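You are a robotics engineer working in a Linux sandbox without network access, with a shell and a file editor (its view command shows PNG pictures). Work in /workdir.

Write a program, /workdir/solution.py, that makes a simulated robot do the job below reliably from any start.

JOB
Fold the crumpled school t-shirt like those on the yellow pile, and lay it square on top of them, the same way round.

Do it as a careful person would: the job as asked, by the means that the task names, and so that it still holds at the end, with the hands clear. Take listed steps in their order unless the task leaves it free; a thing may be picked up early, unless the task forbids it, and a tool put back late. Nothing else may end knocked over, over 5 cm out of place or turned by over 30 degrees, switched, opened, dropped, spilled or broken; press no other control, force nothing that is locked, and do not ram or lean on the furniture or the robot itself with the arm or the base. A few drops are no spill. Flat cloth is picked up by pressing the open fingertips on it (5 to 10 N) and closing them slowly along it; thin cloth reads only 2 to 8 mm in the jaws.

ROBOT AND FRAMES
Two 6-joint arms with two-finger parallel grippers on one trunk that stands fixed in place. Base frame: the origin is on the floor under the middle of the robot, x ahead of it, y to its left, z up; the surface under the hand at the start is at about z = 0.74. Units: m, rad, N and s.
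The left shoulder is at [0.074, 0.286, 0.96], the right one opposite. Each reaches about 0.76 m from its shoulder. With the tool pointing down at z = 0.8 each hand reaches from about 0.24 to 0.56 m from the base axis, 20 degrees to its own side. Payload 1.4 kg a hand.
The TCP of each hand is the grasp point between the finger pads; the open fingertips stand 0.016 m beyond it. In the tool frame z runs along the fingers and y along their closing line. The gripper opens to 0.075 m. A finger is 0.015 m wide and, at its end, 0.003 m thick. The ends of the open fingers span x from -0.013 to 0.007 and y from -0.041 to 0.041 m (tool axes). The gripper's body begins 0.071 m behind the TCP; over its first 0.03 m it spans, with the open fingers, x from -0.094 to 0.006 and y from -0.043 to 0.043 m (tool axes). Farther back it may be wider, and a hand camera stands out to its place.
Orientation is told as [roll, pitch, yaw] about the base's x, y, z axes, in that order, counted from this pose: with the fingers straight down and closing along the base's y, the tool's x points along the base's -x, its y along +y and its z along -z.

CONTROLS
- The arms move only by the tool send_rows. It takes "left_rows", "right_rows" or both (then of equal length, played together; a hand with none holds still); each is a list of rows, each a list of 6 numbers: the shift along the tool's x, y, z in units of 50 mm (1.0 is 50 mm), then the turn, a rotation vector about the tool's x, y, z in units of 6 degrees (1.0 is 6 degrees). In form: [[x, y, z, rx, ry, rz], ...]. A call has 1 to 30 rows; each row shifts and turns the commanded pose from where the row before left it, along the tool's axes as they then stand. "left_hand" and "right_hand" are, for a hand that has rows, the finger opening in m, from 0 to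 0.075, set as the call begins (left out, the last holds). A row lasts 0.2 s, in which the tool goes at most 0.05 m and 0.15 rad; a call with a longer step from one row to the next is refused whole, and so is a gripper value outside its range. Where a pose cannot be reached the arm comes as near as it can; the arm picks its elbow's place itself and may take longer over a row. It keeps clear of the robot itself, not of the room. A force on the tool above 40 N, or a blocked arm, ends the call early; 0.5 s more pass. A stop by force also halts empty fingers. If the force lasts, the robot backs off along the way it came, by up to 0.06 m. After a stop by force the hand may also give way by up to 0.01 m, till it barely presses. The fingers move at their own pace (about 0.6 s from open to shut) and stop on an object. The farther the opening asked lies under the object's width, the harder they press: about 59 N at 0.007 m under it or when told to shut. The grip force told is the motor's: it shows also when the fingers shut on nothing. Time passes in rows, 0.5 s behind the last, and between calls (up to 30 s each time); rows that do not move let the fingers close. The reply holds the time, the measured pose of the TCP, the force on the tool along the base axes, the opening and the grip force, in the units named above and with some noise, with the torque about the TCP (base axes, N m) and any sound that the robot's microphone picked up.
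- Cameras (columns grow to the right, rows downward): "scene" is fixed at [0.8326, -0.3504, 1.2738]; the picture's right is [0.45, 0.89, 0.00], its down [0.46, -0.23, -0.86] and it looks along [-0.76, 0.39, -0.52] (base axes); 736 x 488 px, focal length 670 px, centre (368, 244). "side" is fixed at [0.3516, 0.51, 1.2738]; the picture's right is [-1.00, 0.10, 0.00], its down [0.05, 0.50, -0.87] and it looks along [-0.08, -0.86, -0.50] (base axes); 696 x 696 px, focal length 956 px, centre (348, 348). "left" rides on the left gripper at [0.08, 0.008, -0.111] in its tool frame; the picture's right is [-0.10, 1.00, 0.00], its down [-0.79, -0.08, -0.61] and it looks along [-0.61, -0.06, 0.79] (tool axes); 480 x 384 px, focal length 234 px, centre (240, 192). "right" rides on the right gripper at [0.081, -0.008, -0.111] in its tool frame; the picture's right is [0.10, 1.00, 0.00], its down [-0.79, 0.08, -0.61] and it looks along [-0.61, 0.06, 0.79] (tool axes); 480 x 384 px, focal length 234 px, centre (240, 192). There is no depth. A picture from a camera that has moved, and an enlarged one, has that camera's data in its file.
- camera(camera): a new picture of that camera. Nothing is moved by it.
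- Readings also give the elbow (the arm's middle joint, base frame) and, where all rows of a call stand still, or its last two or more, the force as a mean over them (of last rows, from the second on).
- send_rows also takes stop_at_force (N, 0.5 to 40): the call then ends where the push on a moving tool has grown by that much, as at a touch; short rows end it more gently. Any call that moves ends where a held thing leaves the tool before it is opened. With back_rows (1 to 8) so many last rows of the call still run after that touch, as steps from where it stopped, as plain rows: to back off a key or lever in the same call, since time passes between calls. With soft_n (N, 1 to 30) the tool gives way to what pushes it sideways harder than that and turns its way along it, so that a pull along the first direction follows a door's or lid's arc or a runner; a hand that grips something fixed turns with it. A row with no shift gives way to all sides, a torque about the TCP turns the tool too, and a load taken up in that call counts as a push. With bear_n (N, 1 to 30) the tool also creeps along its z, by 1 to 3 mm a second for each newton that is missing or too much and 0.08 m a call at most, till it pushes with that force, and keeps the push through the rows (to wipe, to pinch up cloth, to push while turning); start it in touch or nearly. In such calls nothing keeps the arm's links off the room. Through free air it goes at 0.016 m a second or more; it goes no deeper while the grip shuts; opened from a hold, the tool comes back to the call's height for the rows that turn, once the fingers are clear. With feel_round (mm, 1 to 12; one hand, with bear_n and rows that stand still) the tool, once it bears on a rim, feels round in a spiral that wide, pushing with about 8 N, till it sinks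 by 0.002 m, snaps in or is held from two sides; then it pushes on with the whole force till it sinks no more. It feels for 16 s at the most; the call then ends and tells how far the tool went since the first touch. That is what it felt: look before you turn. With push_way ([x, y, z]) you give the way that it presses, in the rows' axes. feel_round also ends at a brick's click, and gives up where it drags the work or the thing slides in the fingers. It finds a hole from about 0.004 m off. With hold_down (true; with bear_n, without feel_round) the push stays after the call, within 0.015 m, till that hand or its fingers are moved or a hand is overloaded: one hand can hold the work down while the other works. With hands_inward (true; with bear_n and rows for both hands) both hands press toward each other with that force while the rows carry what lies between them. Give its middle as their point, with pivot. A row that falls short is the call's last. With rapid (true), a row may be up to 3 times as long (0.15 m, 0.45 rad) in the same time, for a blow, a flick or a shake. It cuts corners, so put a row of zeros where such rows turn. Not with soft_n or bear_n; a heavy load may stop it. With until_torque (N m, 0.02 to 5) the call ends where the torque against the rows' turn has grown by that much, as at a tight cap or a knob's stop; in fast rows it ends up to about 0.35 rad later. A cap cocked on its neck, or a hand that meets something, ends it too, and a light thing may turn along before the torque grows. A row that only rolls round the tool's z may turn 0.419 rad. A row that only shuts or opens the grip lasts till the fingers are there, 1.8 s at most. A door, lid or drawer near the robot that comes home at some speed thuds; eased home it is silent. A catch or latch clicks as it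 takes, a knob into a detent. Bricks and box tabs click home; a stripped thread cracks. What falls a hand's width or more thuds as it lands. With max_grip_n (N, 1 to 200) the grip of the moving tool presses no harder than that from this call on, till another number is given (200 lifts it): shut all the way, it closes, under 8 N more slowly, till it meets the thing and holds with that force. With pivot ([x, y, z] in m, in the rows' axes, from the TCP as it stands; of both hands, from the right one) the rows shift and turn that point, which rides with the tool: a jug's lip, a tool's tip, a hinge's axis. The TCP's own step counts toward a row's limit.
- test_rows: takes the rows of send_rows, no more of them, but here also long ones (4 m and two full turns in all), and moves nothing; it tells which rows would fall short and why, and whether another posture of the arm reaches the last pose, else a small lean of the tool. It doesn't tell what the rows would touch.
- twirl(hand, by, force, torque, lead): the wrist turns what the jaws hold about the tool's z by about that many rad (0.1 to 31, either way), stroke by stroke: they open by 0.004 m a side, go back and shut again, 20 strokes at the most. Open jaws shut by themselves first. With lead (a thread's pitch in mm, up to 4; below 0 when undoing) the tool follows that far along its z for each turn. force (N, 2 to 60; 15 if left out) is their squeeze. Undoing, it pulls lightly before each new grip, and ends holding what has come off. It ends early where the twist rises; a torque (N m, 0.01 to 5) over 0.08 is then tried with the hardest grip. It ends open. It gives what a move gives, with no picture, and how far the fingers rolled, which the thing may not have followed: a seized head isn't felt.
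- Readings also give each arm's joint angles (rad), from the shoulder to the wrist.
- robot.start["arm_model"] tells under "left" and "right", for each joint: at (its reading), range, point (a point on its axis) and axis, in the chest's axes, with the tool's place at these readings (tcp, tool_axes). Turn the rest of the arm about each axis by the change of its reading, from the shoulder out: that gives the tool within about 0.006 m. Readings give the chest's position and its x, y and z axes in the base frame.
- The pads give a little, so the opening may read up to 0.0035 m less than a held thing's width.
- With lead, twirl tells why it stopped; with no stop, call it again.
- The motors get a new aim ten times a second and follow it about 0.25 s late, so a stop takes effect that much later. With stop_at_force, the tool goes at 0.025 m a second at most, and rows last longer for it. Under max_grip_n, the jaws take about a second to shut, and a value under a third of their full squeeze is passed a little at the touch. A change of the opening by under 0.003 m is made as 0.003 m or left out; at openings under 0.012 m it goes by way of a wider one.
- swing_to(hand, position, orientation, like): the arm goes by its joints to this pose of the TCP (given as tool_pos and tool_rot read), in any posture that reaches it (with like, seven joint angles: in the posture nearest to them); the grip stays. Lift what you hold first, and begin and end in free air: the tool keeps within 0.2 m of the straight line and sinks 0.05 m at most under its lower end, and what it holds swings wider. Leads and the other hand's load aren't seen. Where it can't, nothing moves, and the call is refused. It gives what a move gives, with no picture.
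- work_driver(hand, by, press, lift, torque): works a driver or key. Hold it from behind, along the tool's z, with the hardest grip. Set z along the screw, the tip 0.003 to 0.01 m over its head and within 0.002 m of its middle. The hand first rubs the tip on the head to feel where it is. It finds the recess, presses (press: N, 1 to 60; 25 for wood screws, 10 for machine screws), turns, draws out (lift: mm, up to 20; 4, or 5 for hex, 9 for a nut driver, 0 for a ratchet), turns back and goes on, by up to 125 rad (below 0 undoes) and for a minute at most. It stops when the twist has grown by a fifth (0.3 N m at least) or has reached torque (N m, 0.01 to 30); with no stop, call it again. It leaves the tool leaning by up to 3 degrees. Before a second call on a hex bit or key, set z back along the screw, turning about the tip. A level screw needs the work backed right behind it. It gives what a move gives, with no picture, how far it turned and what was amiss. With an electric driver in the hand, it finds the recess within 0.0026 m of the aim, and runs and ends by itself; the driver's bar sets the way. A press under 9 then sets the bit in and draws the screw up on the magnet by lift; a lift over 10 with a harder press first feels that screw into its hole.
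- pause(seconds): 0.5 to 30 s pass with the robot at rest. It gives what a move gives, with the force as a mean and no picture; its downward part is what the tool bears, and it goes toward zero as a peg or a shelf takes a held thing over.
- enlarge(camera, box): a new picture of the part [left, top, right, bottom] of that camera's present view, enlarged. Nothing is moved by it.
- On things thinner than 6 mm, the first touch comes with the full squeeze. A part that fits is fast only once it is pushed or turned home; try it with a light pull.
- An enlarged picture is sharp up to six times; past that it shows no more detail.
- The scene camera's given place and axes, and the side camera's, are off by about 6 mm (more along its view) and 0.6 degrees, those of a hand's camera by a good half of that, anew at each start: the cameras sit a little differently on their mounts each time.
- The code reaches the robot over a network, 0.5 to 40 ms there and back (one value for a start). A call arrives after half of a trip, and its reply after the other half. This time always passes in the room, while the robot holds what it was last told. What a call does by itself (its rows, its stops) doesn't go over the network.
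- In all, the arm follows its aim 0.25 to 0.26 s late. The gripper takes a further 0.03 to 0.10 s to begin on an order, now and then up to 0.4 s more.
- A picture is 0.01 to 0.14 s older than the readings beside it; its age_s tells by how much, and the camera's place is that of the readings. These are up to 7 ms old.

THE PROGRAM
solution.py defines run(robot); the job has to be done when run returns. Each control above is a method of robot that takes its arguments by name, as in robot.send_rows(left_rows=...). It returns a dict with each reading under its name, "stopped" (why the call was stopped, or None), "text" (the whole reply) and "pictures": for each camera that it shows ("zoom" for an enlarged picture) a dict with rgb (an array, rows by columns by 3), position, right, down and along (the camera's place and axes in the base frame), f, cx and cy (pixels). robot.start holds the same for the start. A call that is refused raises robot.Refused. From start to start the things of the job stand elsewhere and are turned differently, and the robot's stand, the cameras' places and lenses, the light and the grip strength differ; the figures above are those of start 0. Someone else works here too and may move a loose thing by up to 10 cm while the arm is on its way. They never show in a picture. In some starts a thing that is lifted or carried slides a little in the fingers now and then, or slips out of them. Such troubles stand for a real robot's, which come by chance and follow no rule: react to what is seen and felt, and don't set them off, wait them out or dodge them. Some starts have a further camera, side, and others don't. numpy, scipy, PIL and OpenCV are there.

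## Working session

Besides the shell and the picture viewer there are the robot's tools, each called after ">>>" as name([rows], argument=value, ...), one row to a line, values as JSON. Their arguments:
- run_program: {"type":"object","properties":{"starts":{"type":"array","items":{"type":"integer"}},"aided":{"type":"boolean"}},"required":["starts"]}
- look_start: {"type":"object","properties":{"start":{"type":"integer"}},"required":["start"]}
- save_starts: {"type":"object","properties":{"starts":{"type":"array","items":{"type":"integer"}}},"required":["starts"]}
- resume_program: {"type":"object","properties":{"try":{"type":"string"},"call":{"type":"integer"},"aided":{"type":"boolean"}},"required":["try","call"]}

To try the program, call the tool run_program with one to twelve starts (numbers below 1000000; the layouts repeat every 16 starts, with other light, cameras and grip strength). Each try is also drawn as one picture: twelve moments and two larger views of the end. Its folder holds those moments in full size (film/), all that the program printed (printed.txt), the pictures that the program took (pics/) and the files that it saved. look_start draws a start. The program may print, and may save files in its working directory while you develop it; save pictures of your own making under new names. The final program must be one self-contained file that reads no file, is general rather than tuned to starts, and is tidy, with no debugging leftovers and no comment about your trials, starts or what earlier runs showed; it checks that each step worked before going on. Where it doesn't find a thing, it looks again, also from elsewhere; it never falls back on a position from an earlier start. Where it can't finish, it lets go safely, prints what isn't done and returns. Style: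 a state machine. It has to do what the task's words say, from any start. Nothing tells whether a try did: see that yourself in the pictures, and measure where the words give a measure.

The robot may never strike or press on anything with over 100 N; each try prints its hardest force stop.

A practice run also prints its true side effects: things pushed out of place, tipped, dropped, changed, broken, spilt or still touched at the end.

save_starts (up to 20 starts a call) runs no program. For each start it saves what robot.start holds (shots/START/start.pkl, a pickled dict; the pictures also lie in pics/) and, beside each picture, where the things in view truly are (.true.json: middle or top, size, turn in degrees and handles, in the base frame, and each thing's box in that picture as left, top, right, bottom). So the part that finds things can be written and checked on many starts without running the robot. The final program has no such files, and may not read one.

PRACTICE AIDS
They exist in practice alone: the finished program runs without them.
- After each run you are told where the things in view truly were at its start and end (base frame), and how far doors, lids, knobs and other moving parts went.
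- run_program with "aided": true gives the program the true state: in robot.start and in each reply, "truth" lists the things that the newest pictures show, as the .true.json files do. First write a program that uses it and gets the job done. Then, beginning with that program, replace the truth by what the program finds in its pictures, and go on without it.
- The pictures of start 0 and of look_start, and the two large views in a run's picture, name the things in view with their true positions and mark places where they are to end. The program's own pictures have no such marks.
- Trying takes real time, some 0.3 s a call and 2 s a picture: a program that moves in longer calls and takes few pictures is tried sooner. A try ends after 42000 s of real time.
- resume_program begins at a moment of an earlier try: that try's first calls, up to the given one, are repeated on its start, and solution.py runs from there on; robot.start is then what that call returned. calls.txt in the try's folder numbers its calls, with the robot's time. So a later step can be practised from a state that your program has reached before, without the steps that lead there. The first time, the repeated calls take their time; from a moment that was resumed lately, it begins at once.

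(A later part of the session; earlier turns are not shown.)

>>> run_program(starts=[64,65,66,67,69,70,71,72,73,74,75,76])

```text
start 64: the program ran to its end; ended at 286 s after 151 calls; force stops 0; side effects: none; picture: runs/033_start64/film.png
truly, at the start (base frame, m): yellow school t-shirt middle [0.441, -0.003, 0.77], its own corners (two of the hem, then the upper outer ends) [[0.405, 0.003, 0.741], [0.405, 0.061, 0.742], [0.392, 0.022, 0.763], [0.475, 0.002, 0.741]], the middle of its top edge [0.464, 0.065, 0.743], 21% lying open; folded school t-shirt middle [0.355, -0.465, 0.771], turned -89.0 degrees; folded school t-shirt middle [0.365, -0.461, 0.75], turned -91.0 degrees
truly, at the end (base frame, m): yellow school t-shirt middle [0.352, -0.462, 0.795], its own corners (two of the hem, then the upper outer ends) [[0.434, -0.365, 0.791], [0.431, -0.487, 0.79], [0.393, -0.464, 0.786], [0.402, -0.48, 0.798]], the middle of its top edge [0.467, -0.464, 0.786], 28% lying open; folded school t-shirt middle [0.354, -0.465, 0.771], turned -89.0 degrees; folded school t-shirt middle [0.365, -0.461, 0.75], turned -91.0 degrees
the shirt lies folded on the pile

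start 65: the program ran to its end; ended at 464 s after 248 calls; force stops 0; side effects: none; picture: runs/033_start65/film.png
truly, at the start (base frame, m): yellow school t-shirt middle [0.442, -0.376, 0.77], its own corners (two of the hem, then the upper outer ends) [[0.41, -0.358, 0.741], [0.43, -0.303, 0.742], [0.405, -0.336, 0.763], [0.475, -0.383, 0.741]], the middle of its top edge [0.487, -0.32, 0.743], 21% lying open; folded school t-shirt middle [0.355, -0.715, 0.771], turned -89.0 degrees; folded school t-shirt middle [0.365, -0.711, 0.75], turned -91.0 degrees
truly, at the end (base frame, m): yellow school t-shirt middle [0.36, -0.708, 0.793], its own corners (two of the hem, then the upper outer ends) [[0.449, -0.66, 0.791], [0.457, -0.756, 0.797], [0.414, -0.693, 0.796], [0.408, -0.709, 0.787]], the middle of its top edge [0.469, -0.727, 0.798], 28% lying open; folded school t-shirt middle [0.337, -0.715, 0.771], turned -84.0 degrees; folded school t-shirt middle [0.361, -0.71, 0.75], turned -91.0 degrees
the shirt lies folded on the pile

start 66: the program ran to its end; ended at 420 s after 214 calls; force stops 0; side effects: none; picture: runs/033_start66/film.png
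truly, at the start (base frame, m): yellow school t-shirt middle [0.399, -0.025, 0.77], its own corners (two of the hem, then the upper outer ends) [[0.363, -0.025, 0.741], [0.353, 0.032, 0.742], [0.347, -0.009, 0.763], [0.432, -0.014, 0.741]], the middle of its top edge [0.411, 0.046, 0.743], 21% lying open; folded school t-shirt middle [0.305, -0.415, 0.771], turned -89.0 degrees; folded school t-shirt middle [0.315, -0.411, 0.75], turned -91.0 degrees
truly, at the end (base frame, m): yellow school t-shirt middle [0.316, -0.417, 0.797], its own corners (two of the hem, then the upper outer ends) [[0.418, -0.37, 0.78], [0.391, -0.428, 0.787], [0.332, -0.405, 0.796], [0.37, -0.454, 0.807]], the middle of its top edge [0.432, -0.433, 0.771], 28% lying open; folded school t-shirt middle [0.303, -0.415, 0.771], turned -89.0 degrees; folded school t-shirt middle [0.315, -0.411, 0.75], turned -91.0 degrees
the shirt lies folded on the pile

start 67: the program ran to its end; ended at 866 s after 446 calls; force stops 0; side effects: none; picture: runs/033_start67/film.png
truly, at the start (base frame, m): yellow school t-shirt middle [0.411, -0.283, 0.77], its own corners (two of the hem, then the upper outer ends) [[0.375, -0.275, 0.741], [0.378, -0.217, 0.742], [0.364, -0.256, 0.763], [0.445, -0.278, 0.741]], the middle of its top edge [0.437, -0.215, 0.743], 21% lying open
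truly, at the end (base frame, m): yellow school t-shirt middle [0.432, -0.207, 0.745], its own corners (two of the hem, then the upper outer ends) [[0.217, -0.372, 0.742], [0.225, -0.079, 0.745], [0.55, -0.058, 0.741], [0.497, -0.413, 0.743]], the middle of its top edge [0.624, -0.204, 0.742], 88% lying open; folded school t-shirt middle [0.305, -0.715, 0.771], turned -89.0 degrees; folded school t-shirt middle [0.315, -0.711, 0.75], turned -91.0 degrees
not done: the shirt is not folded

start 69: the program ran to its end; ended at 353 s after 193 calls; force stops 0; side effects: none; picture: runs/033_start69/film.png
truly, at the start (base frame, m): yellow school t-shirt middle [0.5, -0.33, 0.77], its own corners (two of the hem, then the upper outer ends) [[0.464, -0.323, 0.741], [0.465, -0.264, 0.742], [0.452, -0.303, 0.763], [0.533, -0.325, 0.741]], the middle of its top edge [0.524, -0.262, 0.743], 21% lying open; folded school t-shirt middle [0.405, -0.665, 0.771], turned -89.0 degrees
truly, at the end (base frame, m): yellow school t-shirt middle [0.4, -0.679, 0.794], its own corners (two of the hem, then the upper outer ends) [[0.491, -0.631, 0.787], [0.486, -0.726, 0.791], [0.456, -0.664, 0.792], [0.447, -0.72, 0.795]], the middle of its top edge [0.517, -0.669, 0.783], 29% lying open; folded school t-shirt middle [0.404, -0.665, 0.771], turned -89.0 degrees; folded school t-shirt middle [0.415, -0.661, 0.75], turned -91.0 degrees
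the shirt lies folded on the pile

start 70: the program ran to its end; ended at 398 s after 208 calls; force stops 0; side effects: none; picture: runs/033_start70/film.png
truly, at the start (base frame, m): yellow school t-shirt middle [0.447, -0.181, 0.77], its own corners (two of the hem, then the upper outer ends) [[0.416, -0.163, 0.741], [0.437, -0.108, 0.742], [0.411, -0.14, 0.763], [0.481, -0.188, 0.741]], the middle of its top edge [0.493, -0.126, 0.743], 21% lying open; folded school t-shirt middle [0.405, -0.515, 0.771], turned -89.0 degrees; folded school t-shirt middle [0.415, -0.51, 0.75], turned -91.0 degrees
truly, at the end (base frame, m): yellow school t-shirt middle [0.402, -0.515, 0.795], its own corners (two of the hem, then the upper outer ends) [[0.499, -0.477, 0.788], [0.491, -0.561, 0.787], [0.45, -0.483, 0.791], [0.445, -0.542, 0.796]], the middle of its top edge [0.516, -0.52, 0.783], 27% lying open; folded school t-shirt middle [0.404, -0.515, 0.771], turned -89.0 degrees; folded school t-shirt middle [0.415, -0.511, 0.75], turned -91.0 degrees
the shirt lies folded on the pile

start 71: the program ran to its end; ended at 297 s after 158 calls; force stops 0; side effects: none; picture: runs/033_start71/film.png
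truly, at the start (base frame, m): yellow school t-shirt middle [0.448, -0.061, 0.77], its own corners (two of the hem, then the upper outer ends) [[0.414, -0.048, 0.741], [0.426, 0.01, 0.742], [0.406, -0.027, 0.763], [0.482, -0.062, 0.741]], the middle of its top edge [0.485, 0.001, 0.743], 21% lying open; folded school t-shirt middle [0.405, -0.415, 0.771], turned -89.0 degrees; folded school t-shirt middle [0.415, -0.411, 0.75], turned -91.0 degrees
truly, at the end (base frame, m): yellow school t-shirt middle [0.403, -0.409, 0.793], its own corners (two of the hem, then the upper outer ends) [[0.49, -0.356, 0.792], [0.493, -0.443, 0.789], [0.435, -0.373, 0.795], [0.462, -0.436, 0.79]], the middle of its top edge [0.52, -0.414, 0.783], 29% lying open; folded school t-shirt middle [0.405, -0.415, 0.771], turned -89.0 degrees; folded school t-shirt middle [0.415, -0.411, 0.75], turned -91.0 degrees
the shirt lies folded on the pile

start 72: the program ran to its end; ended at 314 s after 174 calls; force stops 0; side effects: none; picture: runs/033_start72/film.png
truly, at the start (base frame, m): yellow school t-shirt middle [0.459, 0.008, 0.77], its own corners (two of the hem, then the upper outer ends) [[0.429, 0.029, 0.741], [0.454, 0.082, 0.742], [0.426, 0.052, 0.763], [0.492, -0.001, 0.741]], the middle of its top edge [0.509, 0.06, 0.743], 21% lying open; folded school t-shirt middle [0.405, -0.315, 0.771], turned -89.0 degrees; folded school t-shirt middle [0.415, -0.311, 0.75], turned -91.0 degrees
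truly, at the end (base frame, m): yellow school t-shirt middle [0.409, -0.316, 0.793], its own corners (two of the hem, then the upper outer ends) [[0.498, -0.209, 0.786], [0.497, -0.358, 0.788], [0.472, -0.284, 0.787], [0.453, -0.335, 0.792]], the middle of its top edge [0.526, -0.316, 0.775], 31% lying open; folded school t-shirt middle [0.405, -0.315, 0.771], turned -89.0 degrees; folded school t-shirt middle [0.415, -0.311, 0.75], turned -91.0 degrees
the shirt lies folded on the pile

start 73: the program ran to its end; ended at 416 s after 217 calls; force stops 0; side effects: none; picture: runs/033_start73/film.png
truly, at the start (base frame, m): yellow school t-shirt middle [0.317, 0.301, 0.77], its own corners (two of the hem, then the upper outer ends) [[0.285, 0.318, 0.741], [0.304, 0.374, 0.742], [0.279, 0.34, 0.763], [0.351, 0.296, 0.741]], the middle of its top edge [0.361, 0.359, 0.743], 21% lying open; folded school t-shirt middle [0.305, -0.115, 0.771], turned -89.0 degrees; folded school t-shirt middle [0.315, -0.111, 0.75], turned -91.0 degrees
truly, at the end (base frame, m): yellow school t-shirt middle [0.316, -0.106, 0.795], its own corners (two of the hem, then the upper outer ends) [[0.39, -0.032, 0.792], [0.399, -0.112, 0.788], [0.371, -0.072, 0.81], [0.362, -0.029, 0.796]], the middle of its top edge [0.428, -0.105, 0.773], 28% lying open; folded school t-shirt middle [0.305, -0.115, 0.771], turned -89.0 degrees; folded school t-shirt middle [0.315, -0.111, 0.75], turned -91.0 degrees
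the shirt lies folded on the pile

start 74: the program ran to its end; ended at 340 s after 179 calls; force stops 0; side effects: none; picture: runs/033_start74/film.png
truly, at the start (base frame, m): yellow school t-shirt middle [0.418, -0.277, 0.77], its own corners (two of the hem, then the upper outer ends) [[0.388, -0.255, 0.741], [0.414, -0.203, 0.742], [0.385, -0.233, 0.763], [0.451, -0.287, 0.741]], the middle of its top edge [0.469, -0.226, 0.743], 21% lying open; folded school t-shirt middle [0.405, -0.715, 0.771], turned -89.0 degrees
truly, at the end (base frame, m): yellow school t-shirt middle [0.404, -0.712, 0.793], its own corners (two of the hem, then the upper outer ends) [[0.493, -0.659, 0.79], [0.493, -0.769, 0.791], [0.452, -0.682, 0.793], [0.441, -0.722, 0.785]], the middle of its top edge [0.511, -0.706, 0.783], 29% lying open; folded school t-shirt middle [0.405, -0.715, 0.771], turned -89.0 degrees; folded school t-shirt middle [0.415, -0.711, 0.75], turned -91.0 degrees
the shirt lies folded on the pile

start 75: the program ran to its end; ended at 642 s after 342 calls; force stops 0; side effects: none; picture: runs/033_start75/film.png
truly, at the start (base frame, m): yellow school t-shirt middle [0.438, -0.023, 0.77], its own corners (two of the hem, then the upper outer ends) [[0.403, -0.01, 0.741], [0.415, 0.048, 0.742], [0.395, 0.011, 0.763], [0.472, -0.024, 0.741]], the middle of its top edge [0.473, 0.04, 0.743], 21% lying open; folded school t-shirt middle [0.405, -0.415, 0.771], turned -89.0 degrees; folded school t-shirt middle [0.415, -0.411, 0.75], turned -91.0 degrees
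truly, at the end (base frame, m): yellow school t-shirt middle [0.355, -0.419, 0.793], its own corners (two of the hem, then the upper outer ends) [[0.441, -0.382, 0.791], [0.436, -0.455, 0.788], [0.398, -0.371, 0.791], [0.403, -0.447, 0.793]], the middle of its top edge [0.467, -0.416, 0.773], 29% lying open; folded school t-shirt middle [0.349, -0.42, 0.771], turned -88.0 degrees; folded school t-shirt middle [0.38, -0.414, 0.75], turned -90.0 degrees
the shirt lies folded on the pile

start 76: the program ran to its end; ended at 687 s after 381 calls; force stops 0; side effects: none; picture: runs/033_start76/film.png
truly, at the start (base frame, m): yellow school t-shirt middle [0.502, 0.113, 0.77], its own corners (two of the hem, then the upper outer ends) [[0.465, 0.109, 0.742], [0.449, 0.165, 0.742], [0.448, 0.124, 0.763], [0.533, 0.128, 0.741]], the middle of its top edge [0.505, 0.185, 0.743], 21% lying open; folded school t-shirt middle [0.686, -0.254, 0.771], turned -44.0 degrees
truly, at the end (base frame, m): yellow school t-shirt middle [0.676, -0.242, 0.792], its own corners (two of the hem, then the upper outer ends) [[0.697, -0.131, 0.794], [0.759, -0.185, 0.791], [0.686, -0.186, 0.803], [0.689, -0.172, 0.791]], the middle of its top edge [0.761, -0.18, 0.793], 28% lying open; small wash basket middle [0.283, 0.651, 0.777], turned -39.0 degrees
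the shirt lies folded on the pile
```

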